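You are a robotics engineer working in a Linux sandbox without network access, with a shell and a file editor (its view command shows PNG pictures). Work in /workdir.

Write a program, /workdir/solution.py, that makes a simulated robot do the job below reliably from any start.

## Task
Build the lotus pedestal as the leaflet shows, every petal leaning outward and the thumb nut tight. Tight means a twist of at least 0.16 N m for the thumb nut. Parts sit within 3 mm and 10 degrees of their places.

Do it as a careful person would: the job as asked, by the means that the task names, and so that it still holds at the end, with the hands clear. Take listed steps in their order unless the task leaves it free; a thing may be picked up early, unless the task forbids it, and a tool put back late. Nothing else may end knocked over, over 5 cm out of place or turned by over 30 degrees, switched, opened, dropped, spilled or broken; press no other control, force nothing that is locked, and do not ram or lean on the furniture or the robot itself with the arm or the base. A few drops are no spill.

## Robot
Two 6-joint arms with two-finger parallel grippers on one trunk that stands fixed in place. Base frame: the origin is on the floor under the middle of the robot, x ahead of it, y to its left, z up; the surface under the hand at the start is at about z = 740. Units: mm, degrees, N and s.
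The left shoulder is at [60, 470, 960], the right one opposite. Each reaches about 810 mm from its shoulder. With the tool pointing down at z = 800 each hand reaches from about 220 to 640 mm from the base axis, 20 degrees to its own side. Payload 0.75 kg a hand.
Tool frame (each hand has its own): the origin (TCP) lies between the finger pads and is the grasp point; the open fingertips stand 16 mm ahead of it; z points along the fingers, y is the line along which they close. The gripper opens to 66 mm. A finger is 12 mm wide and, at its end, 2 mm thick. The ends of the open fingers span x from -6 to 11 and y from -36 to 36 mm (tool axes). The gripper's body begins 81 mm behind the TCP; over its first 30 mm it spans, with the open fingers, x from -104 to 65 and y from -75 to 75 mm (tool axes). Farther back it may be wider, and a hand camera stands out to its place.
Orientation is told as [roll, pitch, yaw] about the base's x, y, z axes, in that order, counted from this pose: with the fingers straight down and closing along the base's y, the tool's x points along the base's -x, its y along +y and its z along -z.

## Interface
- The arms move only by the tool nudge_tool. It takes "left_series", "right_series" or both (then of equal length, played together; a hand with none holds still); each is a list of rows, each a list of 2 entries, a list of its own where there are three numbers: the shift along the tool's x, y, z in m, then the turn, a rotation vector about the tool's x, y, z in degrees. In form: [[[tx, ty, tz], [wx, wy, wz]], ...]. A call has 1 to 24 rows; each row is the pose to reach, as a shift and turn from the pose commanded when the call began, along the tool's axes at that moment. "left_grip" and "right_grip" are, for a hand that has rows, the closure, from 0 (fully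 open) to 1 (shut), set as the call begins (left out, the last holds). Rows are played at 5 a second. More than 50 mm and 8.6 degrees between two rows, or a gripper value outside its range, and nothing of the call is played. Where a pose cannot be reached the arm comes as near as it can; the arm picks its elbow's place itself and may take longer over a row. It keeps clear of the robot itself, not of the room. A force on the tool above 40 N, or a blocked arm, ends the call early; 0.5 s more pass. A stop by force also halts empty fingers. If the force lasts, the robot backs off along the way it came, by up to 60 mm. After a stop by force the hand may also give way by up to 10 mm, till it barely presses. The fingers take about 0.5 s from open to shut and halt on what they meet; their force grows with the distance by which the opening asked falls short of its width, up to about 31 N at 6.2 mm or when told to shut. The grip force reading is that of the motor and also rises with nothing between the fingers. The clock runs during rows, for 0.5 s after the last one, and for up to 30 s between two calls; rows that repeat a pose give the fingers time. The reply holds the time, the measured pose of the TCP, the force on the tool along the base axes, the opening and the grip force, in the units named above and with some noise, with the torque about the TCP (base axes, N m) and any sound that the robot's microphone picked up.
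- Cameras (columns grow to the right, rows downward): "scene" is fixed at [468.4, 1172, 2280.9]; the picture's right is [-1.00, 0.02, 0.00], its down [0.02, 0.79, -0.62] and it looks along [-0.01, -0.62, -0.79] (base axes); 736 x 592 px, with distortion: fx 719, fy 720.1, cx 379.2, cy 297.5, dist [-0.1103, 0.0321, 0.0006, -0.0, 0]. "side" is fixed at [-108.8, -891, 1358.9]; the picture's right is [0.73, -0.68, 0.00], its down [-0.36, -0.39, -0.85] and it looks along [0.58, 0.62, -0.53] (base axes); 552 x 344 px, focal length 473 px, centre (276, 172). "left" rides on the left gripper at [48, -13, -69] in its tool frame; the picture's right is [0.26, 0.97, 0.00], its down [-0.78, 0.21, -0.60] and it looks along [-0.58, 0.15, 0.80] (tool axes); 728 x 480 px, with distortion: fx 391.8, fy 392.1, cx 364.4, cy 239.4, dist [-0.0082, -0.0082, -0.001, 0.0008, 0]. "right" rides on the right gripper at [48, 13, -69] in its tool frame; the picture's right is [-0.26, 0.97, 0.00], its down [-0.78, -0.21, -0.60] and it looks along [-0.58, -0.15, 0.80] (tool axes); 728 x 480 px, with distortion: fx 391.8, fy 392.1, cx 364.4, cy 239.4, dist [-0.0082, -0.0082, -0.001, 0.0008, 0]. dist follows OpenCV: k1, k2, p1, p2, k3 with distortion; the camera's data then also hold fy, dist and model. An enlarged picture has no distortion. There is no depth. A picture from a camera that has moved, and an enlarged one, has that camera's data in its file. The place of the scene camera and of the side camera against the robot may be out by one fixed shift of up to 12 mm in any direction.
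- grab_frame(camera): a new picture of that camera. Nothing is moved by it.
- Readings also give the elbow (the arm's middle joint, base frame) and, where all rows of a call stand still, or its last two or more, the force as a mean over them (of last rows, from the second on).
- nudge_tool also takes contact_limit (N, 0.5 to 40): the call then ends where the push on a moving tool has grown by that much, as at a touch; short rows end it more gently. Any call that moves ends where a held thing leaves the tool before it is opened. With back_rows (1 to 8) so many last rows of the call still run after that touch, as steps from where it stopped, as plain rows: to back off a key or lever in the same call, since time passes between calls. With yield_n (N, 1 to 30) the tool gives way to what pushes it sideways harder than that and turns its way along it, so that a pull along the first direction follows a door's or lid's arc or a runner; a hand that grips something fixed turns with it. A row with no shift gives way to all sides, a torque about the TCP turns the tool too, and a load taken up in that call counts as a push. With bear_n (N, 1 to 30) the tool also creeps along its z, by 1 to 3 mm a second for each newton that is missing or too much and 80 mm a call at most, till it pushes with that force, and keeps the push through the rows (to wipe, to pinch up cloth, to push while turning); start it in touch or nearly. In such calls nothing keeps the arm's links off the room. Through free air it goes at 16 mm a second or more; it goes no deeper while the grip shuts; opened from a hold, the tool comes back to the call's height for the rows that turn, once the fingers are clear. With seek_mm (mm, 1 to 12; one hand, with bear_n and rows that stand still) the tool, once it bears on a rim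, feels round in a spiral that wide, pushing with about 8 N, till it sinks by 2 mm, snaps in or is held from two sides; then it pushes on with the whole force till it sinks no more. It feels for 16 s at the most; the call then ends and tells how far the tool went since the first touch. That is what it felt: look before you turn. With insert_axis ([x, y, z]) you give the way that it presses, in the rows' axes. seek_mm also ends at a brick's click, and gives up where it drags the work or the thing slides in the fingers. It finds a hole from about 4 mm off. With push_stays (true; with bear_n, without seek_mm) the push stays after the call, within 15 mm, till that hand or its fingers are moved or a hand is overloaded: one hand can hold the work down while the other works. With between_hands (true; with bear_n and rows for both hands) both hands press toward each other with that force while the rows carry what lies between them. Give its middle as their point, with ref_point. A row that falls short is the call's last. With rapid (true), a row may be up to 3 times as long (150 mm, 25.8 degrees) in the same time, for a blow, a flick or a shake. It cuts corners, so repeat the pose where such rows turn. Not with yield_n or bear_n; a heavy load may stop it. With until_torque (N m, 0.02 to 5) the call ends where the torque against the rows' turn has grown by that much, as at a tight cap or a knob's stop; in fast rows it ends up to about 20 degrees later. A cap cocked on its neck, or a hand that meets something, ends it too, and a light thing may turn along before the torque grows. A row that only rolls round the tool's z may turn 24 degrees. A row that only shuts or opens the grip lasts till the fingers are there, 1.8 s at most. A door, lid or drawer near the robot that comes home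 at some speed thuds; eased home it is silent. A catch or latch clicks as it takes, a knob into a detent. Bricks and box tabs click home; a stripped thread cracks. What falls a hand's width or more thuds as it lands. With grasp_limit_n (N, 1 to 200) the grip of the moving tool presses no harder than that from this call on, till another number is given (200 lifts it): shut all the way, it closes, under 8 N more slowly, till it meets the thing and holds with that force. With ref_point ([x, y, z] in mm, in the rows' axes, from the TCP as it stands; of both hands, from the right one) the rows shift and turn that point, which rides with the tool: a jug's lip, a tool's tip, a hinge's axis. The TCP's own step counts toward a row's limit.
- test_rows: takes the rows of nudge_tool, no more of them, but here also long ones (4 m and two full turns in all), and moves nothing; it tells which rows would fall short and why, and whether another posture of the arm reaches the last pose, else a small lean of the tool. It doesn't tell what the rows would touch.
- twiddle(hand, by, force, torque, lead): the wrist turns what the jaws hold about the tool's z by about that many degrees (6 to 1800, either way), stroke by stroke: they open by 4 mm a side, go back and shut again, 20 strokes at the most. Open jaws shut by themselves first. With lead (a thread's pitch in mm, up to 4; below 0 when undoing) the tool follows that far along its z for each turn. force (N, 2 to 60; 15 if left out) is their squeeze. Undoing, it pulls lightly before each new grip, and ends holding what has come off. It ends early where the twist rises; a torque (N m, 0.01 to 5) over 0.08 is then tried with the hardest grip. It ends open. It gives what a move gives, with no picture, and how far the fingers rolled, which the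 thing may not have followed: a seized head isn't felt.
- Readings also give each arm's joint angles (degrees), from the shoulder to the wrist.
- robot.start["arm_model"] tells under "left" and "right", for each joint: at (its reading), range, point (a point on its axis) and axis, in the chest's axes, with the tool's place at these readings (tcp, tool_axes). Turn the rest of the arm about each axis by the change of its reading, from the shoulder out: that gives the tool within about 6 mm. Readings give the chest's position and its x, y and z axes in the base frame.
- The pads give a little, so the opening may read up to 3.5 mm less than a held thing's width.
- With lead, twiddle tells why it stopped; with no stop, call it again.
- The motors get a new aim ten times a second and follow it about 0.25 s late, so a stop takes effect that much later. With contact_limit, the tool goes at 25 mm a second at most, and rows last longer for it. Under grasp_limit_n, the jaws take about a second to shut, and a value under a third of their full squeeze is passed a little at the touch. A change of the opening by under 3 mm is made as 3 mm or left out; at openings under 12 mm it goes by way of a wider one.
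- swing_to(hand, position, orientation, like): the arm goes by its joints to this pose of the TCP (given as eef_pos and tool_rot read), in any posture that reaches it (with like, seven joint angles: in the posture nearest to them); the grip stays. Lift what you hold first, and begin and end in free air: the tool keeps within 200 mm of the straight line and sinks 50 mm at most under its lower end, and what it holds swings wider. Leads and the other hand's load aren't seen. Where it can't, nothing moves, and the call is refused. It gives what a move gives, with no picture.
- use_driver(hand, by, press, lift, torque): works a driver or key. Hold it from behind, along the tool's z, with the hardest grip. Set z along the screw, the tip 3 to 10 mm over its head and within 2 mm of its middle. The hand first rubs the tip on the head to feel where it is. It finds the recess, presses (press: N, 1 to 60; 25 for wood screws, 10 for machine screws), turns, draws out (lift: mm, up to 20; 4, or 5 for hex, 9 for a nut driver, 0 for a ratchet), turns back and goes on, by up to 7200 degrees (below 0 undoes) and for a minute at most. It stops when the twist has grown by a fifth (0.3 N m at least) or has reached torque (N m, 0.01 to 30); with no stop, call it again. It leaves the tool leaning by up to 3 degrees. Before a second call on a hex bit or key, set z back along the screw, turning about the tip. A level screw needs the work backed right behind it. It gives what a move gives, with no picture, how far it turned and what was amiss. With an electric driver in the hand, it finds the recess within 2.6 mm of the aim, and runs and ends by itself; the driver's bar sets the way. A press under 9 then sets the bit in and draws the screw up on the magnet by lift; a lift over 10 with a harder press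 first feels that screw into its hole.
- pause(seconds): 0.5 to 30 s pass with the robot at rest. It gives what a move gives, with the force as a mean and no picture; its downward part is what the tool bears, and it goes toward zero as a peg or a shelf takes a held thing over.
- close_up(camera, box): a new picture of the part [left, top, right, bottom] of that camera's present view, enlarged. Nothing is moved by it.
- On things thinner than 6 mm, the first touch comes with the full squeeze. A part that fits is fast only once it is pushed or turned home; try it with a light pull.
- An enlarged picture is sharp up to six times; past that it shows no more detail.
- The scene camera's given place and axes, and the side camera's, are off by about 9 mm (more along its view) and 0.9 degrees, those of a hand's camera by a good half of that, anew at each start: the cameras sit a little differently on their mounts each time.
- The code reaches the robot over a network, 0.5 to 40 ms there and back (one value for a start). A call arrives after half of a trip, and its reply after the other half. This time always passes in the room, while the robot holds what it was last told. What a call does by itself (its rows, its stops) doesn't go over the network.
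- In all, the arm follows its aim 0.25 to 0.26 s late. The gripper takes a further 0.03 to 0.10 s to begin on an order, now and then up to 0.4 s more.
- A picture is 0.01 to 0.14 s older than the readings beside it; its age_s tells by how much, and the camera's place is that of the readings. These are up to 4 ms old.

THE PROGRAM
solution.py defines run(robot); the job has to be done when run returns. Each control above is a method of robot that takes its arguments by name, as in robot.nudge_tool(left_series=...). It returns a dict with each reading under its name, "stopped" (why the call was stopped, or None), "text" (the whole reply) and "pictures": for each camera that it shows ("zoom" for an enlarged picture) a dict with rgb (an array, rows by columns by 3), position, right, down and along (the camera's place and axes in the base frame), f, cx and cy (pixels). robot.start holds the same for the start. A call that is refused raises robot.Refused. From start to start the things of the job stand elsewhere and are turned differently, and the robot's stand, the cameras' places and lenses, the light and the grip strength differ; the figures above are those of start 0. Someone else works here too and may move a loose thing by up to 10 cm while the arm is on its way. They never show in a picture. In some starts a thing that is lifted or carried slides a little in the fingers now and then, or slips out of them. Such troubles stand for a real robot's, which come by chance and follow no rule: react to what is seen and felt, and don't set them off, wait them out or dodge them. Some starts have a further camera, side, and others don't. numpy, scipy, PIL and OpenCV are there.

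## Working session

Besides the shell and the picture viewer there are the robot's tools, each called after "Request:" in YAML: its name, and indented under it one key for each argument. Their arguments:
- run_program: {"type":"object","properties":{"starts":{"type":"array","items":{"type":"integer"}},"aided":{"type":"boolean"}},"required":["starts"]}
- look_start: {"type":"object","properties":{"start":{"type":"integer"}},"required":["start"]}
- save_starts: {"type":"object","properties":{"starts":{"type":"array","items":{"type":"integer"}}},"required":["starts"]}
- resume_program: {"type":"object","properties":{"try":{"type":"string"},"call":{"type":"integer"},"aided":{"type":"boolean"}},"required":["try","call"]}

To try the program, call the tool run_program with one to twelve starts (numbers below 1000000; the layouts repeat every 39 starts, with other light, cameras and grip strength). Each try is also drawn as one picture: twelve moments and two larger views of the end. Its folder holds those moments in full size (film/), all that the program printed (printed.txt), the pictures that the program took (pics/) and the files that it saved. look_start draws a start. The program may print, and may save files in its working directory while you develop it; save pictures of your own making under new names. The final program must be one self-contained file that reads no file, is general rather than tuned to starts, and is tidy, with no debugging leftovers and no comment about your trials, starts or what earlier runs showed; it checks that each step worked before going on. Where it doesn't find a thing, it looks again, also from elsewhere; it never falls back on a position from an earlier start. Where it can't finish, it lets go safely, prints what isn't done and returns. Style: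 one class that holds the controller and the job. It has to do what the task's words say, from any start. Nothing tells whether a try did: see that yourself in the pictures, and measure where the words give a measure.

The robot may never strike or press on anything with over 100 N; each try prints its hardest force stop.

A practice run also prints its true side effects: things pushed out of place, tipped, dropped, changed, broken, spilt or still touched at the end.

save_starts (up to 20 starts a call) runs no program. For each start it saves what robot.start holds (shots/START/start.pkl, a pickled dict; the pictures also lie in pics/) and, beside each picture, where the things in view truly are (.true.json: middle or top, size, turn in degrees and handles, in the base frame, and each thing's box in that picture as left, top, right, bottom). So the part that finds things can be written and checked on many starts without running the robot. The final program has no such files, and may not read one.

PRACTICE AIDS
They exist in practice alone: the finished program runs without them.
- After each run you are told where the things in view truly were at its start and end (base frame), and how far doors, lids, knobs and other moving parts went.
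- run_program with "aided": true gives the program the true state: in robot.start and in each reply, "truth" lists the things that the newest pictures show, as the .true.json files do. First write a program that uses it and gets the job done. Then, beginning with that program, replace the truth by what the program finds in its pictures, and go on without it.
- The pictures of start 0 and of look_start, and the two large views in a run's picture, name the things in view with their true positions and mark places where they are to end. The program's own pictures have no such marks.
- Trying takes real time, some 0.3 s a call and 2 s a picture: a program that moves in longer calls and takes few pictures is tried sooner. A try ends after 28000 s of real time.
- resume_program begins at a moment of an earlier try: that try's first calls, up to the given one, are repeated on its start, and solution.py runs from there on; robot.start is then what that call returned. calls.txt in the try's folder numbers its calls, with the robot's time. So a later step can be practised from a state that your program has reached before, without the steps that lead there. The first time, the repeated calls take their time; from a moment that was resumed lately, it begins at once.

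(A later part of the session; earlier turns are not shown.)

Request:
run_program:
  starts: [17,7,12,3,21,26,33]
  aided: true

```text
start 17: the program ran to its end; ended at 469 s after 294 calls; force stops 0; side effects: none; picture: runs/026_start17/film.png
truly, at the start (base frame, mm): pedestal base middle [500.0, 60.0, 844.0], turned -60.0 degrees; petal skirt middle [486.0, 338.0, 755.0], turned -93.0 degrees; ribbed bead middle [427.0, 220.0, 751.0], turned -100.0 degrees; flower plate middle [514.0, -112.0, 748.0], turned -95.0 degrees; wide petal ring middle [506.0, -232.0, 754.0], turned -100.0 degrees; narrow petal ring middle [425.0, 501.0, 753.0], turned -131.0 degrees; stamen collar middle [397.0, -191.0, 746.0], turned -124.0 degrees; seed pod middle [544.0, -485.0, 757.0], turned -129.0 degrees; large petal middle [500.0, 587.0, 746.0], turned -96.0 degrees; large petal middle [577.0, 400.0, 746.0], turned -68.0 degrees; large petal middle [627.0, 321.0, 781.0], turned 176.0 degrees; large petal middle [769.0, 439.0, 746.0], turned 98.0 degrees; large petal middle [615.0, 572.0, 746.0], turned -163.0 degrees; large petal middle [697.0, 316.0, 781.0], turned 176.0 degrees; small petal middle [761.0, -362.0, 746.0], turned -95.0 degrees; small petal middle [569.0, -312.0, 746.0], turned 49.0 degrees
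truly, at the end (base frame, mm): pedestal base middle [500.0, 60.0, 844.0], turned -60.0 degrees; petal skirt middle [486.0, 338.0, 755.0], turned -93.0 degrees; ribbed bead middle [427.0, 220.0, 751.0], turned -100.0 degrees; flower plate middle [514.0, -112.0, 748.0], turned -95.0 degrees; wide petal ring middle [506.0, -232.0, 754.0], turned -100.0 degrees; narrow petal ring middle [425.0, 501.0, 753.0], turned -131.0 degrees; stamen collar middle [397.0, -191.0, 746.0], turned -124.0 degrees; seed pod middle [544.0, -485.0, 757.0], turned -129.0 degrees; large petal middle [500.0, 587.0, 746.0], turned -96.0 degrees; large petal middle [577.0, 400.0, 746.0], turned -68.0 degrees; large petal middle [627.0, 321.0, 781.0], turned 176.0 degrees; large petal middle [769.0, 439.0, 746.0], turned 98.0 degrees; large petal middle [615.0, 572.0, 746.0], turned -163.0 degrees; large petal middle [697.0, 316.0, 781.0], turned 176.0 degrees; small petal middle [761.0, -362.0, 746.0], turned -95.0 degrees; small petal middle [455.0, -506.0, 748.0], turned 72.0 degrees
built 0 calls 294 sim 468.9 real 652 cpu 64

start 7: the program ran to its end; ended at 394 s after 269 calls; force stops 0; side effects: none; picture: runs/026_start7/film.png
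truly, at the start (base frame, mm): pedestal base middle [363.0, -12.0, 844.0], turned -92.0 degrees; petal skirt middle [392.0, 178.0, 755.0], turned -92.0 degrees; ribbed bead middle [437.0, 284.0, 751.0], turned -178.0 degrees; flower plate middle [401.0, -168.0, 748.0], turned -110.0 degrees; wide petal ring middle [429.0, -320.0, 754.0], turned -87.0 degrees; narrow petal ring middle [406.0, 514.0, 753.0], turned 60.0 degrees; stamen collar middle [317.0, -302.0, 746.0], turned -109.0 degrees; seed pod middle [415.0, -492.0, 757.0], turned -94.0 degrees; large petal middle [655.0, 320.0, 746.0], turned 150.0 degrees; large petal middle [304.0, 222.0, 746.0], turned 0.0 degrees; large petal middle [514.0, 268.0, 781.0], turned -177.0 degrees; large petal middle [337.0, 358.0, 746.0], turned -91.0 degrees; large petal middle [552.0, 532.0, 746.0], turned 170.0 degrees; large petal middle [672.0, 450.0, 746.0], turned 82.0 degrees; small petal middle [417.0, -396.0, 746.0], turned 131.0 degrees; small petal middle [651.0, -361.0, 746.0], turned 73.0 degrees
truly, at the end (base frame, mm): pedestal base middle [363.0, -12.0, 844.0], turned -92.0 degrees; petal skirt middle [392.0, 178.0, 755.0], turned -92.0 degrees; ribbed bead middle [437.0, 284.0, 751.0], turned -178.0 degrees; flower plate middle [401.0, -168.0, 748.0], turned -110.0 degrees; wide petal ring middle [429.0, -320.0, 754.0], turned -87.0 degrees; narrow petal ring middle [406.0, 514.0, 753.0], turned 60.0 degrees; stamen collar middle [317.0, -302.0, 746.0], turned -109.0 degrees; seed pod middle [415.0, -492.0, 757.0], turned -94.0 degrees; large petal middle [655.0, 320.0, 746.0], turned 150.0 degrees; large petal middle [304.0, 222.0, 746.0], turned 0.0 degrees; large petal middle [514.0, 268.0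, 781.0], turned -177.0 degrees; large petal middle [337.0, 358.0, 746.0], turned -91.0 degrees; large petal middle [552.0, 532.0, 746.0], turned 170.0 degrees; large petal middle [672.0, 450.0, 746.0], turned 82.0 degrees; small petal middle [400.0, -436.0, 746.0], turned 114.0 degrees; small petal middle [653.0, -361.0, 746.0], turned 93.0 degrees
built 0 calls 269 sim 394.4 real 566 cpu 79

start 12: the program ran to its end; ended at 439 s after 290 calls; force stops 0; side effects: none; picture: runs/026_start12/film.png
truly, at the start (base frame, mm): pedestal base middle [400.0, 10.0, 844.0], turned -60.0 degrees; petal skirt middle [400.0, 185.0, 755.0], turned -90.0 degrees; ribbed bead middle [519.0, 548.0, 751.0], turned -104.0 degrees; flower plate middle [431.0, -164.0, 748.0], turned -86.0 degrees; wide petal ring middle [399.0, -307.0, 754.0], turned -88.0 degrees; narrow petal ring middle [428.0, 382.0, 753.0], turned 23.0 degrees; stamen collar middle [354.0, -398.0, 746.0], turned 5.0 degrees; seed pod middle [418.0, -500.0, 757.0], turned -23.0 degrees; large petal middle [342.0, 453.0, 746.0], turned -4.0 degrees; large petal middle [511.0, 363.0, 781.0], turned 177.0 degrees; large petal middle [334.0, 300.0, 746.0], turned 19.0 degrees; large petal middle [646.0, 340.0, 746.0], turned -115.0 degrees; large petal middle [581.0, 359.0, 781.0], turned 177.0 degrees; large petal middle [630.0, 575.0, 746.0], turned -29.0 degrees; small petal middle [283.0, -217.0, 746.0], turned 146.0 degrees; small petal middle [480.0, -345.0, 746.0], turned 90.0 degrees
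truly, at the end (base frame, mm): pedestal base middle [353.0, 21.0, 844.0], turned -59.0 degrees; petal skirt middle [400.0, 185.0, 755.0], turned -90.0 degrees; ribbed bead middle [519.0, 548.0, 751.0], turned -104.0 degrees; flower plate middle [431.0, -164.0, 748.0], turned -86.0 degrees; wide petal ring middle [399.0, -307.0, 754.0], turned -88.0 degrees; narrow petal ring middle [428.0, 382.0, 753.0], turned 23.0 degrees; stamen collar middle [354.0, -398.0, 746.0], turned 5.0 degrees; seed pod middle [418.0, -500.0, 757.0], turned -23.0 degrees; large petal middle [342.0, 453.0, 746.0], turned -4.0 degrees; large petal middle [511.0, 363.0, 781.0], turned 177.0 degrees; large petal middle [334.0, 300.0, 746.0], turned 19.0 degrees; large petal middle [646.0, 340.0, 746.0], turned -115.0 degrees; large petal middle [581.0, 359.0, 781.0], turned 177.0 degrees; large petal middle [630.0, 575.0, 746.0], turned -29.0 degrees; small petal middle [279.0, -232.0, 746.0], turned 94.0 degrees; small petal middle [480.0, -345.0, 746.0], turned 90.0 degrees
built 0 calls 290 sim 438.9 real 602 cpu 50

start 3: the program ran to its end; ended at 445 s after 292 calls; force stops 0; side effects: none; picture: runs/026_start3/film.png
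truly, at the start (base frame, mm): pedestal base middle [368.0, 69.0, 844.0], turned 72.0 degrees; petal skirt middle [313.0, 301.0, 755.0], turned 88.0 degrees; ribbed bead middle [308.0, 444.0, 751.0], turned -25.0 degrees; flower plate middle [418.0, -106.0, 748.0], turned -92.0 degrees; wide petal ring middle [440.0, -299.0, 754.0], turned 176.0 degrees; narrow petal ring middle [432.0, 412.0, 753.0], turned 162.0 degrees; stamen collar middle [317.0, -127.0, 746.0], turned -140.0 degrees; seed pod middle [449.0, -419.0, 757.0], turned 155.0 degrees; large petal middle [507.0, 534.0, 746.0], turned -11.0 degrees; large petal middle [397.0, 595.0, 746.0], turned 89.0 degrees; large petal middle [413.0, 269.0, 746.0], turned 105.0 degrees; large petal middle [665.0, 502.0, 746.0], turned -49.0 degrees; large petal middle [665.0, 390.0, 746.0], turned -133.0 degrees; large petal middle [594.0, 324.0, 781.0], turned 180.0 degrees; small petal middle [361.0, -202.0, 746.0], turned 155.0 degrees; small petal middle [321.0, -456.0, 746.0], turned -150.0 degrees
truly, at the end (base frame, mm): pedestal base middle [368.0, 69.0, 844.0], turned 72.0 degrees; petal skirt middle [313.0, 301.0, 755.0], turned 88.0 degrees; ribbed bead middle [308.0, 444.0, 751.0], turned -25.0 degrees; flower plate middle [418.0, -106.0, 748.0], turned -92.0 degrees; wide petal ring middle [440.0, -299.0, 754.0], turned 176.0 degrees; narrow petal ring middle [432.0, 412.0, 753.0], turned 162.0 degrees; stamen collar middle [317.0, -127.0, 746.0], turned -140.0 degrees; seed pod middle [449.0, -419.0, 757.0], turned 155.0 degrees; large petal middle [507.0, 534.0, 746.0], turned -11.0 degrees; large petal middle [397.0, 595.0, 746.0], turned 89.0 degrees; large petal middle [413.0, 269.0,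 746.0], turned 105.0 degrees; large petal middle [665.0, 502.0, 746.0], turned -49.0 degrees; large petal middle [665.0, 390.0, 746.0], turned -133.0 degrees; large petal middle [594.0, 324.0, 781.0], turned 180.0 degrees; small petal middle [540.0, -477.0, 745.0], turned -87.0 degrees; small petal middle [609.0, -507.0, 746.0], turned -40.0 degrees
built 0 calls 292 sim 444.9 real 605 cpu 38

start 21: the program ran to its end; ended at 414 s after 289 calls; force stops 0; side effects: none; picture: runs/026_start21/film.png
truly, at the start (base frame, mm): pedestal base middle [400.0, -90.0, 844.0], turned -60.0 degrees; petal skirt middle [411.0, 104.0, 755.0], turned -90.0 degrees; ribbed bead middle [425.0, 236.0, 751.0], turned -88.0 degrees; flower plate middle [411.0, -265.0, 748.0], turned -97.0 degrees; wide petal ring middle [401.0, -381.0, 754.0], turned -90.0 degrees; narrow petal ring middle [353.0, 373.0, 753.0], turned 135.0 degrees; stamen collar middle [295.0, -257.0, 746.0], turned -34.0 degrees; seed pod middle [299.0, -453.0, 757.0], turned 44.0 degrees; large petal middle [469.0, 351.0, 758.0], turned -19.0 degrees; large petal middle [362.0, 277.0, 746.0], turned -6.0 degrees; large petal middle [289.0, 66.0, 746.0], turned -143.0 degrees; large petal middle [524.0, 498.0, 746.0], turned 122.0 degrees; large petal middle [657.0, 374.0, 746.0], turned 118.0 degrees; large petal middle [665.0, 178.0, 746.0], turned -50.0 degrees; small petal middle [493.0, -343.0, 756.0], turned -26.0 degrees; small petal middle [364.0, -475.0, 746.0], turned 151.0 degrees
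truly, at the end (base frame, mm): pedestal base middle [400.0, -90.0, 844.0], turned -60.0 degrees; petal skirt middle [411.0, 104.0, 755.0], turned -90.0 degrees; ribbed bead middle [425.0, 236.0, 751.0], turned -88.0 degrees; flower plate middle [411.0, -265.0, 748.0], turned -97.0 degrees; wide petal ring middle [401.0, -381.0, 754.0], turned -90.0 degrees; narrow petal ring middle [353.0, 373.0, 753.0], turned 135.0 degrees; stamen collar middle [295.0, -257.0, 746.0], turned -34.0 degrees; seed pod middle [299.0, -453.0, 757.0], turned 44.0 degrees; large petal middle [469.0, 351.0, 758.0], turned -19.0 degrees; large petal middle [362.0, 277.0, 746.0], turned -6.0 degrees; large petal middle [289.0, 66.0, 746.0], turned -143.0 degrees; large petal middle [524.0, 498.0, 746.0], turned 122.0 degrees; large petal middle [657.0, 374.0, 746.0], turned 118.0 degrees; large petal middle [665.0, 178.0, 746.0], turned -50.0 degrees; small petal middle [606.0, -637.0, 746.0], turned 78.0 degrees; small petal middle [389.0, -499.0, 745.0], turned 116.0 degrees
built 0 calls 289 sim 413.8 real 555 cpu 44

start 26: the program ran to its end; ended at 497 s after 327 calls; force stops 0; side effects: none; picture: runs/026_start26/film.png
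truly, at the start (base frame, mm): pedestal base middle [387.0, 8.0, 844.0], turned -173.0 degrees; petal skirt middle [334.0, 183.0, 755.0], turned -94.0 degrees; ribbed bead middle [448.0, 264.0, 751.0], turned 2.0 degrees; flower plate middle [411.0, -162.0, 748.0], turned -89.0 degrees; wide petal ring middle [400.0, -351.0, 754.0], turned 169.0 degrees; narrow petal ring middle [389.0, 343.0, 753.0], turned 165.0 degrees; stamen collar middle [356.0, -451.0, 746.0], turned -70.0 degrees; seed pod middle [296.0, -312.0, 757.0], turned -6.0 degrees; large petal middle [461.0, 372.0, 746.0], turned -162.0 degrees; large petal middle [368.0, 465.0, 746.0], turned 178.0 degrees; large petal middle [524.0, 274.0, 781.0], turned -180.0 degrees; large petal middle [660.0, 448.0, 746.0], turned 150.0 degrees; large petal middle [668.0, 286.0, 746.0], turned -54.0 degrees; large petal middle [467.0, 498.0, 746.0], turned -112.0 degrees; small petal middle [499.0, -516.0, 746.0], turned -168.0 degrees; small petal middle [428.0, -475.0, 746.0], turned 76.0 degrees
truly, at the end (base frame, mm): pedestal base middle [335.0, 34.0, 844.0], turned -173.0 degrees; petal skirt middle [334.0, 183.0, 755.0], turned -94.0 degrees; ribbed bead middle [448.0, 264.0, 751.0], turned 2.0 degrees; flower plate middle [411.0, -162.0, 748.0], turned -89.0 degrees; wide petal ring middle [400.0, -351.0, 754.0], turned 169.0 degrees; narrow petal ring middle [389.0, 343.0, 753.0], turned 165.0 degrees; stamen collar middle [356.0, -451.0, 746.0], turned -70.0 degrees; seed pod middle [296.0, -312.0, 757.0], turned -6.0 degrees; large petal middle [461.0, 372.0, 746.0], turned -162.0 degrees; large petal middle [368.0, 465.0, 746.0], turned 178.0 degrees; large petal middle [524.0, 274.0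, 781.0], turned -180.0 degrees; large petal middle [660.0, 448.0, 746.0], turned 150.0 degrees; large petal middle [668.0, 286.0, 746.0], turned -54.0 degrees; large petal middle [467.0, 498.0, 746.0], turned -112.0 degrees; small petal middle [482.0, -548.0, 745.0], turned 166.0 degrees; small petal middle [410.0, -504.0, 746.0], turned 132.0 degrees
built 0 calls 327 sim 496.9 real 668 cpu 42

start 33: the program ran to its end; ended at 376 s after 253 calls; force stops 0; side effects: none; picture: runs/026_start33/film.png
truly, at the start (base frame, mm): pedestal base middle [400.0, 60.0, 844.0], turned -60.0 degrees; petal skirt middle [343.0, 245.0, 755.0], turned 1.0 degrees; ribbed bead middle [459.0, 362.0, 751.0], turned -73.0 degrees; flower plate middle [356.0, -112.0, 748.0], turned -90.0 degrees; wide petal ring middle [394.0, -232.0, 754.0], turned -71.0 degrees; narrow petal ring middle [326.0, 364.0, 753.0], turned 100.0 degrees; stamen collar middle [272.0, -99.0, 746.0], turned 86.0 degrees; seed pod middle [352.0, -377.0, 757.0], turned 167.0 degrees; large petal middle [362.0, 474.0, 746.0], turned -21.0 degrees; large petal middle [480.0, 481.0, 746.0], turned 101.0 degrees; large petal middle [628.0, 382.0, 764.0], turned -163.0 degrees; large petal middle [603.0, 526.0, 746.0], turned 13.0 degrees; large petal middle [634.0, 605.0, 746.0], turned 71.0 degrees; large petal middle [459.0, 576.0, 746.0], turned -106.0 degrees; small petal middle [445.0, -356.0, 746.0], turned -2.0 degrees; small petal middle [661.0, -352.0, 746.0], turned -102.0 degrees
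truly, at the end (base frame, mm): pedestal base middle [400.0, 60.0, 844.0], turned -60.0 degrees; petal skirt middle [343.0, 245.0, 755.0], turned 1.0 degrees; ribbed bead middle [459.0, 362.0, 751.0], turned -73.0 degrees; flower plate middle [356.0, -112.0, 748.0], turned -90.0 degrees; wide petal ring middle [394.0, -232.0, 754.0], turned -71.0 degrees; narrow petal ring middle [326.0, 364.0, 753.0], turned 100.0 degrees; stamen collar middle [272.0, -99.0, 746.0], turned 86.0 degrees; seed pod middle [352.0, -377.0, 757.0], turned 167.0 degrees; large petal middle [362.0, 474.0, 746.0], turned -21.0 degrees; large petal middle [480.0, 481.0, 746.0], turned 101.0 degrees; large petal middle [628.0, 382.0, 764.0], turned -163.0 degrees; large petal middle [603.0, 526.0, 746.0], turned 13.0 degrees; large petal middle [634.0, 605.0, 746.0], turned 71.0 degrees; large petal middle [459.0, 576.0, 746.0], turned -106.0 degrees; small petal middle [356.0, -486.0, 745.0], turned 38.0 degrees; small petal middle [661.0, -352.0, 746.0], turned -102.0 degrees
built 0 calls 253 sim 375.7 real 493 cpu 43
```

```bash
cd /workdir && python3 - <<'EOF'
import re,glob
rows=[]
for f in sorted(glob.glob('runs/026_*/log.txt')):
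    L=open(f).read().split('\n')
    for i,l in enumerate(L):
        if 'TRIAL' in l:
            nxt=[x for x in L[i+1:i+6] if 'measure_load' in x or '!!' in x]
            m=re.search(r'\[(\d+) .*TRIAL \((.*?)\) force (\d+) want ([\d.]+) got ([\d.]+) (.*)',l)
            st=[int(x) for x in m[2].split(',')]
            rows.append((abs(st[0]),abs(st[1]),int(m[3]),f.split('/')[1][9:],m[1],st,m[4],m[5],re.sub(r' +',' ',m[6]).replace('off(tool)',''),re.sub(r'.*(->|RuntimeError)','',nxt[0])[:44] if nxt else ''))
for r in sorted(rows): print(*r[2:])
EOF
```

```text
8 12 180 [0, -43, 0] 35.72 35.10 sup 0.78  [ 0.3 0.5 -0.9] tips [8.6 8.9 1.2 1.5]  0.80 [4.8 -0.3 5.1 0.9 -13.7 -0.0]
8 17 143 [0, -43, 0] 35.72 34.80 sup 0.85  [-1.2 -0.5 -0.1] tips [7.7 7.8 0.3 0.4]  0.80 [-0.4 -0.4 -0.1 -0.1 -1.1 0.3]
8 21 83 [0, 43, 180] 35.72 34.80 sup 0.78  [ 0.2 0.4 -1. ] tips [8.7 8.4 1.3 1. ]  0.73 [-0.1 0.7 -0.9 -0.2 0.3 -1.2]
8 26 234 [0, -43, 180] 35.72 35.00 sup 0.83  [0. 0.9 1. ] tips [2. 2.5 9.3 9.9]  0.88 [-0.3 1.9 0.1 0.3 -0.1 -0.7]
8 3 251 [0, -43, 180] 35.72 34.70 sup 0.78  [ 1.3 -2. 1.5] tips [ 3. 2.3 10.3 9.6]  0.90 [0.7 -0.9 1.2 0.6 1.5 0.8]
8 33 160 [0, -43, 0] 35.72 34.90 sup 0.85  [-2.1 0.2 1. ] tips [ 6.6 6.6 -0.8 -0.8]  0.86 [-1.0 -0.6 0.8 -0.3 -0.3 -0.7]
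8 7 192 [0, -43, 180] 35.72 35.00 sup 0.81  [-0.8 0.8 1.8] tips [-0.1 0.4 7.2 7.7]  0.86 [-2.0 1.5 1.7 -0.9 -0.1 -0.5]
200 21 270 [0, -43, 180] 35.72 33.90 sup 0.83  [-0.3 -1.1 -0.5] tips [2.6 2.2 9.9 9.5]  0.90 [-1.4 0.3 -1.3 -1.3 0.3 -0.0]
200 26 253 [0, 43, 0] 35.72 34.30 sup 0.83  [ 1.4 -1.7 3. ] tips [ 3.4 3.1 10.9 10.7]  0.87 [1.4 0.3 0.9 0.3 0.1 -0.6]
200 3 215 [0, -43, 0] 35.72 33.90 sup 0.84  [0.1 0.1 0.1] tips [9.6 9.8 2.2 2.3]  0.85 [0.5 -0.1 -0.8 1.4 0.1 -0.4]
200 7 110 [0, 43, 180] 35.72 33.90 sup 0.81  [-0.2 -0.6 -0. ] tips [ 6.9 7.5 -0.4 0.1]  0.79 [-0.7 0.3 -0.4 -0.7 0.2 1.7]
8 12 242 [-15, -27, 180] 36.34 35.70 sup 0.78  [ 0.1 0.3 -0.6] tips [0.8 0.8 5.7 5.7]  0.87 [0.0 0.7 -1.4 0.8 -0.7 -0.9]
8 17 220 [15, 27, 180] 36.34 35.10 sup 0.76  [-1.2 -0.2 0.1] tips [6. 5.4 1. 0.4]  0.82 [1.8 -0.6 -0.6 0.6 1.8 1.1]
8 21 139 [15, 27, 0] 36.34 34.80 sup 0.81  [ 1.4 0.7 -0.1] tips [1.5 1.2 6.4 6.1]  0.89 [3.1 4.2 0.8 -4.4 0.3 7.8]
8 26 287 [15, 27, 180] 36.34 35.30 sup 0.75  [ 0.1 0.1 -1.1] tips [8.1 7.3 3.1 2.2]  0.81 [1.3 0.5 -1.1 -0.6 1.4 0.5]
8 3 83 [-15, -27, 180] 36.34 34.70 sup 0.81  [ 1.4 -0.6 0.3] tips [1.5 1.1 6.3 6. ]  0.88 [0.6 4.9 -0.7 1.7 -1.3 -12.6]
8 7 247 [-15, -27, 180] 36.34 35.90 sup 0.81  [-0.4 0.9 2.4] tips [0.7 0.6 5.5 5.4]  0.87 [-1.7 0.8 1.0 -1.2 -1.3 0.2]
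200 12 257 [-15, -27, 180] 36.34 34.50 sup 0.80  [0.1 0.7 0.3] tips [1.9 1.7 6.7 6.6]  0.87 [-1.2 2.0 -1.6 1.4 -0.2 -3.8]
200 17 247 [-15, 27, 0] 36.34 33.80 sup 0.80  [ 0.3 -0.5 0.3] tips [1.4 1.3 6.4 6.2]  0.85 [0.4 -6.1 -0.7 9.4 1.0 -11.6]
200 21 240 [-15, -27, 180] 36.34 34.10 sup 0.83  [-0.1 -0.2 -0.2] tips [2.6 2. 7.5 6.9]  0.87 [-2.0 4.5 -3.1 4.3 -1.4 -7.6]
200 26 177 [-15, -27, 180] 36.34 35.30 sup 0.80  [-0.2 0.1 0.1] tips [3.3 3. 8.2 7.9]  0.87 [-0.0 0.9 -0.6 -1.4 -0.1 -0.3]
200 3 145 [-15, 27, 0] 36.34 1.60 sup 0.79  [ 0.6 -0.6 -0.1] tips [1.1 0.6 5.9 5.4] ('the grip on the small petal failed')
200 33 178 [15, -27, 180] 36.34 34.90 sup 0.85  [-0.5 -1.7 -2. ] tips [-0.3 -0.7 4.6 4.2]  0.90 [-1.5 -0.6 -2.0 -4.2 1.1 0.2]
200 7 232 [15, -27, 180] 36.34 34.30 sup 0.78  [-0.7 -0. 0.9] tips [-0.6 -0.5 4.3 4.3]  0.88 [-2.4 -0.9 -0.1 -5.0 0.3 1.8]
8 12 272 [-30, -15, 180] 38.47 37.80 sup 0.84  [-0.5 -0.1 0.2] tips [1.4 1.6 4.2 4.4]  0.87 [-0.5 0.4 -1.7 0.6 -0.8 0.7]
8 17 265 [30, 15, 180] 38.47 37.70 sup 0.77  [-1.3 -0.6 -0.4] tips [12.3 2.1 11.8 1.6]  0.77 [-1.8 -0.6 -1.4 0.3 2.3 1.0]
8 21 169 [-30, 15, 0] 38.47 37.60 sup 0.86  [ 0.1 0.1 -0.1] tips [2.3 2.3 5.1 5.1]  0.85 [-0.2 -0.4 -1.2 1.8 1.4 -0.2]
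8 26 205 [30, -15, 180] 38.47 37.80 sup 0.87  [ 1.4 -0.6 -0.2] tips [1.7 1.7 4.5 4.4]  0.89 [1.1 1.5 -0.9 -1.9 -0.3 -1.8]
8 3 101 [30, 15, 0] 38.47 37.80 sup 0.86  [-1.3 2.9 -0.4] tips [2.2 2.4 4.8 5.1]  0.87 [-0.1 -0.7 -0.9 -0.8 -0.2 0.6]
8 33 133 [30, -15, 0] 38.47 37.80 sup 0.76  [-0.4 -0.7 1.7] tips [4.4 4.4 1.6 1.6]  0.75 [1.3 -0.2 1.5 -0.6 -0.2 -0.6]
8 7 175 [30, 15, 0] 38.47 37.80 sup 0.80  [-1. -0.2 1.5] tips [ 0.1 -0. 2.9 2.8]  0.84 [-1.6 1.5 -0.2 1.6 -0.5 0.3]
200 12 117 [30, -15, 180] 38.47 37.20 sup 0.87  [ 1.3 -1. -0.8] tips [0.9 0.5 3.8 3.3]  0.84 [0.9 -0.6 -0.7 -0.9 0.0 0.1]
200 17 161 [-30, 15, 180] 38.47 36.90 sup 0.74  [0.7 0.5 1.1] tips [4. 5.1 1.1 2.2]  0.70 [0.8 0.8 0.7 -5.5 -3.7 0.9]
200 21 199 [30, -15, 0] 38.47 37.00 sup 0.82  [ 1.3 -0.3 -0.4] tips [5.2 4.9 2.3 2. ] ('the small petal slipped')
200 26 303 [30, -15, 180] 38.47 37.10 sup 0.87  [ 0.2 0.5 -0.2] tips [1.8 1.7 4.5 4.5]  0.88 [0.2 1.1 -1.5 0.7 -1.2 -0.4]
200 3 118 [30, -15, 180] 38.47 37.10 sup 0.85  [ 0.9 0.2 -0.4] tips [1.4 1.1 4.3 3.9]  0.88 [1.0 -0.5 -1.1 1.6 -1.0 0.2]
200 33 226 [-30, -15, 0] 38.47 36.80 sup 0.74  [-0.5 0.9 -0.4] tips [ 2.5 2.3 -0.4 -0.6]  0.73 [-0.7 -0.3 -0.7 2.1 1.6 -0.3]
200 7 130 [-30, 15, 0] 38.47 37.20 sup 0.84  [0. 1.6 0.3] tips [-1.5 -1.4 1.3 1.4]  0.85 [-0.8 1.2 0.5 0.8 1.2 0.7]
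8 12 133 [-30, -36, 180] 38.47 37.80 sup 0.74  [ 1.5 -0.1 0.6] tips [1.1 1. 7.4 7.3]  0.84 [0.0 0.3 -0.6 -1.9 -0.5 -2.0]
8 17 283 [30, 36, 180] 38.47 37.70 sup 0.58  [ 1.1 0.8 -1.5] tips [12.7 5.4 8. 0.7]  0.71 [-0.9 0.5 -0.8 -1.2 2.9 0.0]
8 21 210 [30, -36, 180] 38.47 37.60 sup 0.88  [ 0.6 1. -0.3] tips [1.4 1.6 7.7 7.9]  0.92 [0.4 0.3 -0.7 0.4 -0.6 0.0]
8 26 147 [30, -36, 180] 38.47 37.80 sup 0.81  [-0.6 0.7 0.2] tips [1.8 1.8 8.1 8.1]  0.85 [-1.4 1.6 -1.6 -0.2 -0.1 -1.8]
8 3 232 [30, -36, 0] 38.47 37.80 sup 0.83  [-0.6 -0.7 -0.4] tips [7.8 7.8 1.4 1.4]  0.81 [-0.1 -0.9 -1.0 0.1 -0.1 0.2]
8 33 118 [-30, 36, 0] 38.47 37.80 sup 0.83  [ 1.1 0.6 -0.3] tips [-0.2 -0.7 6.1 5.6]  0.87 [0.8 -0.3 -0.8 -0.4 -0.1 -0.1]
8 7 263 [-30, -36, 180] 38.47 37.80 sup 0.72  [-0.8 -0.4 1.7] tips [1.1 1.1 7.4 7.4] ('the small petal slipped')
200 17 189 [-30, 36, 0] 38.47 36.90 sup 0.86  [-0.3 0.2 -0.4] tips [1.1 1.2 7.5 7.6]  0.89 [-0.2 0.2 -0.7 -0.3 -0.1 0.4]
200 21 121 [-30, -36, 0] 38.47 37.00 sup 0.81  [ 0.1 0.9 -1.8] tips [16.2 23. 7.7 14.5]  0.79 [0.4 0.3 -0.5 0.7 -0.9 -0.3]
200 26 320 [30, 36, 0] 38.47 37.10 sup 0.84  [0.2 0.9 0.6] tips [ 3. 3.6 9.5 10.2]  0.86 [0.2 1.9 -1.0 -2.5 2.4 -2.2]
200 3 183 [30, -36, 180] 38.47 37.10 sup 0.87  [-0.4 -0.9 0.2] tips [2.5 1.9 8.8 8.3]  0.92 [0.1 -1.2 -0.1 1.3 -0.7 0.5]
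200 33 84 [-30, 36, 0] 38.47 37.10 sup 0.82  [0.3 0.2 0.6] tips [-0.3 -0.2 6.1 6.2]  0.84 [0.7 0.1 -0.8 0.4 1.4 1.4]
200 7 158 [30, -36, 180] 38.47 37.00 sup 0.85  [ 0.4 -0.4 1.5] tips [-0.4 -1. 5.9 5.3]  0.86 [-0.9 0.5 1.7 -2.5 1.3 -1.3]
8 12 288 [-45, -15, 180] 42.07 36.30 sup 0.79  [-0.7 -0.9 -0.8] tips [0.7 0.8 3.4 3.5] ('the grip on the small petal failed')
8 17 109 [-45, 15, 0] 42.07 38.00 sup 0.84  [ 0.7 0.5 -0.5] tips [0.4 0.4 3.2 3.2]  0.85 [2.1 -5.6 0.2 4.0 -0.1 -14.7]
8 21 158 [45, -15, 180] 42.07 32.80 sup 0.77  [0. 0.7 0.3] tips [ 2.2 31.7 3.8 33.3] ('the grip on the small petal failed')
8 26 270 [45, -15, 180] 42.07 39.20 sup 0.90  [-0.6 0.7 0.1] tips [2.7 2.2 5.5 5. ]  0.88 [-4.4 -0.6 -2.7 -2.4 -1.2 5.0]
8 3 172 [45, 15, 0] 42.07 35.90 sup 0.87  [ 0.1 0.4 -0.7] tips [1.9 1.6 4.6 4.3] ('the grip on the small petal failed')
8 33 102 [45, -15, 0] 42.07 37.80 sup 0.77  [ 2.1 -0.3 -0.8] tips [ 2.2 2.1 -0.5 -0.7]  0.77 [6.5 4.7 -2.7 7.8 -3.3 11.7]
8 7 207 [-45, -15, 0] 42.07 30.10 sup 0.82  [ 0.7 -0.1 2. ] tips [3.3 3.8 0.5 1. ] ('the grip on the small petal failed')
200 12 164 [45, -15, 180] 42.07 37.20 sup 0.87  [-0.3 0.8 -0.8] tips [1.7 2. 4.7 5. ]  0.87 [-3.1 -4.4 -3.8 -3.4 -3.6 11.3]
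200 17 92 [45, -15, 0] 42.07 36.90 sup 0.79  [ 2.1 0.1 -1.7] tips [3.3 3. 0.5 0.1]  0.11 [0.0 0.0 0.0 0.0 0.0 0.0]
200 21 228 [-45, 15, 0] 42.07 31.90 sup 0.85  [0.8 0.6 0.4] tips [2.5 2.3 5.2 5. ] ('the grip on the small petal failed')
200 26 222 [-45, -15, 180] 42.07 4.90 sup 0.85  [ 1.1 -0.4 0.3] tips [2.1 2.2 4.9 5. ] ('the grip on the small petal failed')
200 3 133 [45, 15, 0] 42.07 33.90 sup 0.88  [ 0.5 -0.4 -0.6] tips [1.6 0.3 4.3 3. ] ('the grip on the small petal failed')
200 33 243 [45, 15, 0] 42.07 7.00 sup 0.84  [ 0.1 -0.5 -0.2] tips [0.2 0.5 3.1 3.4] ('the grip on the small petal failed')
200 7 218 [45, 15, 0] 42.07 13.60 sup 0.84  [-0.8 0.7 2.1] tips [0.5 0.6 3.3 3.5] ('the grip on the small petal failed')
8 12 223 [45, 36, 0] 42.07 35.40 sup 0.83  [ 0.2 0.4 -0. ] tips [1.1 1.3 7.6 7.7] ('the grip on the small petal failed')
8 17 236 [45, 36, 0] 42.07 35.60 sup 0.83  [ 0.6 -0.8 0.3] tips [1. 1.4 7.4 7.8] ('the grip on the small petal failed')
8 21 100 [-45, -36, 180] 42.07 37.80 sup 0.83  [ 0.4 1.1 -0.3] tips [1.2 1.3 7.5 7.6]  0.91 [-2.8 6.4 -2.8 10.5 -0.3 -12.2]
8 26 131 [-45, -36, 180] 42.07 37.80 sup 0.85  [ 1.2 -0.1 1.3] tips [1.6 1.9 7.9 8.1]  0.87 [-4.7 6.2 -3.5 4.4 -1.9 -12.7]
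8 3 268 [45, 36, 0] 42.07 37.10 sup 0.87  [ 0.4 0.2 -0.2] tips [2.1 2. 8.5 8.3]  0.91 [4.3 6.5 2.1 -16.4 5.2 12.3]
8 33 148 [45, 36, 0] 42.07 0.00 sup 0.81  [1. 1.2 0.3] tips [-0.1 0.4 6.4 6.9] ('the grip on the small petal failed')
8 7 83 [45, -36, 180] 42.07 37.40 sup 0.88  [0.1 0.3 0.7] tips [-1. -1. 5.3 5.3]  0.88 [-4.0 -7.5 -1.9 -13.0 0.0 19.0]
200 12 198 [45, -36, 180] 42.07 5.10 sup 0.86  [0.2 0.9 0.1] tips [1.7 2.1 8. 8.5] ('the grip on the small petal failed')
200 17 178 [-45, 36, 0] 42.07 4.70 sup 0.85  [0.1 0.3 0.3] tips [1.9 1.5 8.2 7.8] ('the grip on the small petal failed')
200 21 257 [45, -36, 180] 42.07 0.00 sup 0.87  [ 1.7 -0.4 -0.1] tips [1.6 1.5 7.9 7.8] ('the grip on the small petal failed')
200 26 194 [45, -36, 180] 42.07 4.50 sup 0.84  [ 0.2 -0.2 0.6] tips [2.1 2.9 8.5 9.3] ('the grip on the small petal failed')
200 3 285 [45, -36, 180] 42.07 37.40 sup 0.90  [ 0.7 0.1 -0.1] tips [1.8 1.9 8.2 8.3]  0.94 [-1.5 -5.7 -3.2 -9.6 -1.9 7.8]
200 7 146 [45, 36, 0] 42.07 0.00 sup 0.84  [ 0.8 1.1 -0. ] tips [-2.2 -2.2 4.4 4.4] ('the grip on the small petal failed')
8 12 151 [45, 43, 0] 42.07 33.90 sup 0.85  [1.4 0.3 1.9] tips [1.2 2. 8.5 9.3] ('the grip on the small petal failed')
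8 17 203 [45, 43, 180] 42.07 37.70 sup 0.76  [-2. -0.3 0.9] tips [8. 7.8 0.7 0.5]  0.58 [-0.9 0.8 -2.5 -5.4 -2.8 -2.3]
8 21 287 [-45, -43, 180] 42.07 31.90 sup 0.88  [0.9 0.6 0.1] tips [ 2.6 2.4 10. 9.7] ('the grip on the small petal failed')
8 26 163 [-45, 43, 0] 42.07 18.20 sup 0.86  [ 0.7 -0.1 1.2] tips [ 3. 3. 10.3 10.3] ('the grip on the small petal failed')
8 3 202 [-45, 43, 0] 42.07 4.30 sup 0.86  [ 0.3 1. -0.4] tips [2.1 2.2 9.4 9.4] ('the grip on the small petal failed')
8 33 195 [45, 43, 0] 42.07 3.80 sup 0.85  [-0.5 -0.6 0.6] tips [0.4 0.9 7.8 8.4] ('the grip on the small petal failed')
200 12 209 [-45, 43, 180] 42.07 12.30 sup 0.81  [-1.4 -1.3 0.9] tips [8.2 8.8 0.9 1.4] ('the grip on the small petal failed')
200 17 129 [45, 43, 0] 42.07 3.40 sup 0.84  [-0.7 -1.1 -0.6] tips [12. 6.8 17.2 12.1] ('the grip on the small petal failed')
200 21 186 [45, -43, 180] 42.07 5.70 sup 0.87  [ 1.2 -0.5 0.5] tips [2.1 1.8 9.4 9.1] ('the grip on the small petal failed')
200 26 119 [-45, -43, 180] 42.07 4.90 sup 0.90  [0.8 2.8 1.2] tips [2.4 2.6 9.7 9.9] ('the grip on the small petal failed')
200 3 157 [-45, 43, 0] 42.07 37.10 sup 0.87  [ 0.2 0.8 -0.8] tips [1.9 2.1 9.1 9.4]  0.87 [7.2 -6.4 1.5 6.5 0.8 -14.5]
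200 33 211 [-45, 43, 0] 42.07 1.30 sup 0.88  [ 0.9 -0.9 0.2] tips [0.1 0.1 7.6 7.5] ('the grip on the small petal failed')
200 7 99 [45, 43, 0] 42.07 0.00 sup 0.85  [-0.3 -0.1 1.6] tips [-0.5 -0.3 6.8 7.1] ('the grip on the small petal failed')
```

```bash
cd /workdir && cat w/takes.py | head -40; python3 w/takes.py 02 2>&1 | tail -60
```

```text
import re,glob,sys,collections
rows=[]
for f in sorted(sum([glob.glob(f'/workdir/runs/{p}*/log.txt') for p in sys.argv[1:]],[])):
    L=open(f).read().split('\n')
    for i,l in enumerate(L):
        m=re.search(r'\[(\d+) .*> take (\w+) (large|small) petal@\[(\S+) (\S+) (\S+)\].*width=(\S+) style=\(([^)]*)\) cost=(\S+) opening=(\S+) room=([^}]+)',l)
        if not m: continue
        res='ok'; ml=''; nxt=''
        for k in L[i+1:i+40]:
            if '!! take' in k: res=re.sub(r'.*Error\(.|.\)$','',k).replace('the ','').replace(m[3]+' petal ',''); break
            if 'measure_load' in k and not ml: ml=k.split('-> ')[1]
            if '> insert' in k: nxt='insert'; break
            if '> lay_down' in k: nxt='LAY'; break
            if '!! hand_over' in k: nxt='HO '+re.sub(r'.*Error\(.|.\)$','',k)[-25:]; break
            if '> fetch' in k: break
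        rows.append((f.split('/')[3],m[1],m[3],m[8],float(m[9]),float(m[11]),m[6],res,ml,nxt))
c=collections.defaultdict(collections.Counter)
for r in rows:
    st=r[3].split(','); key=(r[2],'face' if len(st)==2 else f'skew{abs(int(st[0]))}')
    c[key][(r[7][:22],r[9][:12])]+=1
for k in sorted(c): print(k,dict(c[k]))
if len(sys.argv)>1:
    for r in rows:
        st=r[3].split(',')
        if len(st)==3 and (abs(int(st[0]))>=30 or r[7]!='ok') and r[0][:3]>='023': print(*r)
('large', 'face') {("isn't where it was", ''): 3, ('ok', 'insert'): 4}
('large', 'skew0') {('ok', 'insert'): 22}
('large', 'skew15') {('ok', 'insert'): 3, ('ok', 'LAY'): 1}
('large', 'skew30') {('ok', 'insert'): 2}
('large', 'skew45') {('ok', 'insert'): 2, ('ok', 'LAY'): 1, ('slipped', ''): 1}
('small', 'face') {("isn't where it was", ''): 6, ('ok', 'insert'): 1}
('small', 'skew0') {('ok', 'insert'): 31, ('ok', 'LAY'): 3}
('small', 'skew15') {('ok', 'LAY'): 3, ('ok', 'insert'): 3, ('ok', 'HO the small'): 1}
('small', 'skew30') {('ok', 'LAY'): 1, ('ok', 'insert'): 3}
('small', 'skew57') {('grip on failed', ''): 1}
024_start0 373 large 30,0,0 2.24 6.54 748.2 ok 0.86 [-1.7 -1.8 -10.8 13.9 -0.8 -4.2] insert
024_start12 642 small 57,40,0 8.56 2.06 747.6 grip on failed  
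024_start12 656 small 30,40,0 5.89 2.15 747.4 ok 0.81 [1.1 0.2 -0.4 -0.9 2.5 -1.2] LAY
024_start15 456 large 45,-40,180 3.87 0.74 763.7 ok 0.89 [0.6 -4.3 0.5 -3.9 0.2 8.4] insert
024_start15 500 large 45,-28,180 3.43 6.79 748.0 ok 0.80 [-0.8 -2.1 -0.2 -4.2 -1.3 0.9] LAY
024_start15 997 small -30,-28,180 2.88 4.22 745.5 ok 0.85 [-0.8 0.8 -0.3 0.2 -0.8 -0.1] insert
024_start2 720 small -30,-15,180 2.97 2.04 746.8 ok 0.85 [-0.7 0.6 -2.8 3.5 -0.7 1.3] insert
024_start2 780 small -30,15,0 2.98 4.19 745.3 ok 0.84 [-1.2 -0.3 -1.6 2.9 2.3 1.0] insert
024_start3 287 large 30,0,0 1.68 5.63 745.9 ok 0.81 [-1.8 0.0 -1.6 0.3 -0.4 -0.9] insert
024_start3 418 large -45,-28,180 3.97 2.76 745.8 ok 0.82 [-5.1 2.5 -2.5 3.6 1.8 -2.4] insert
024_start5 313 large 45,0,180 2.35 6.83 747.9 slipped  
```

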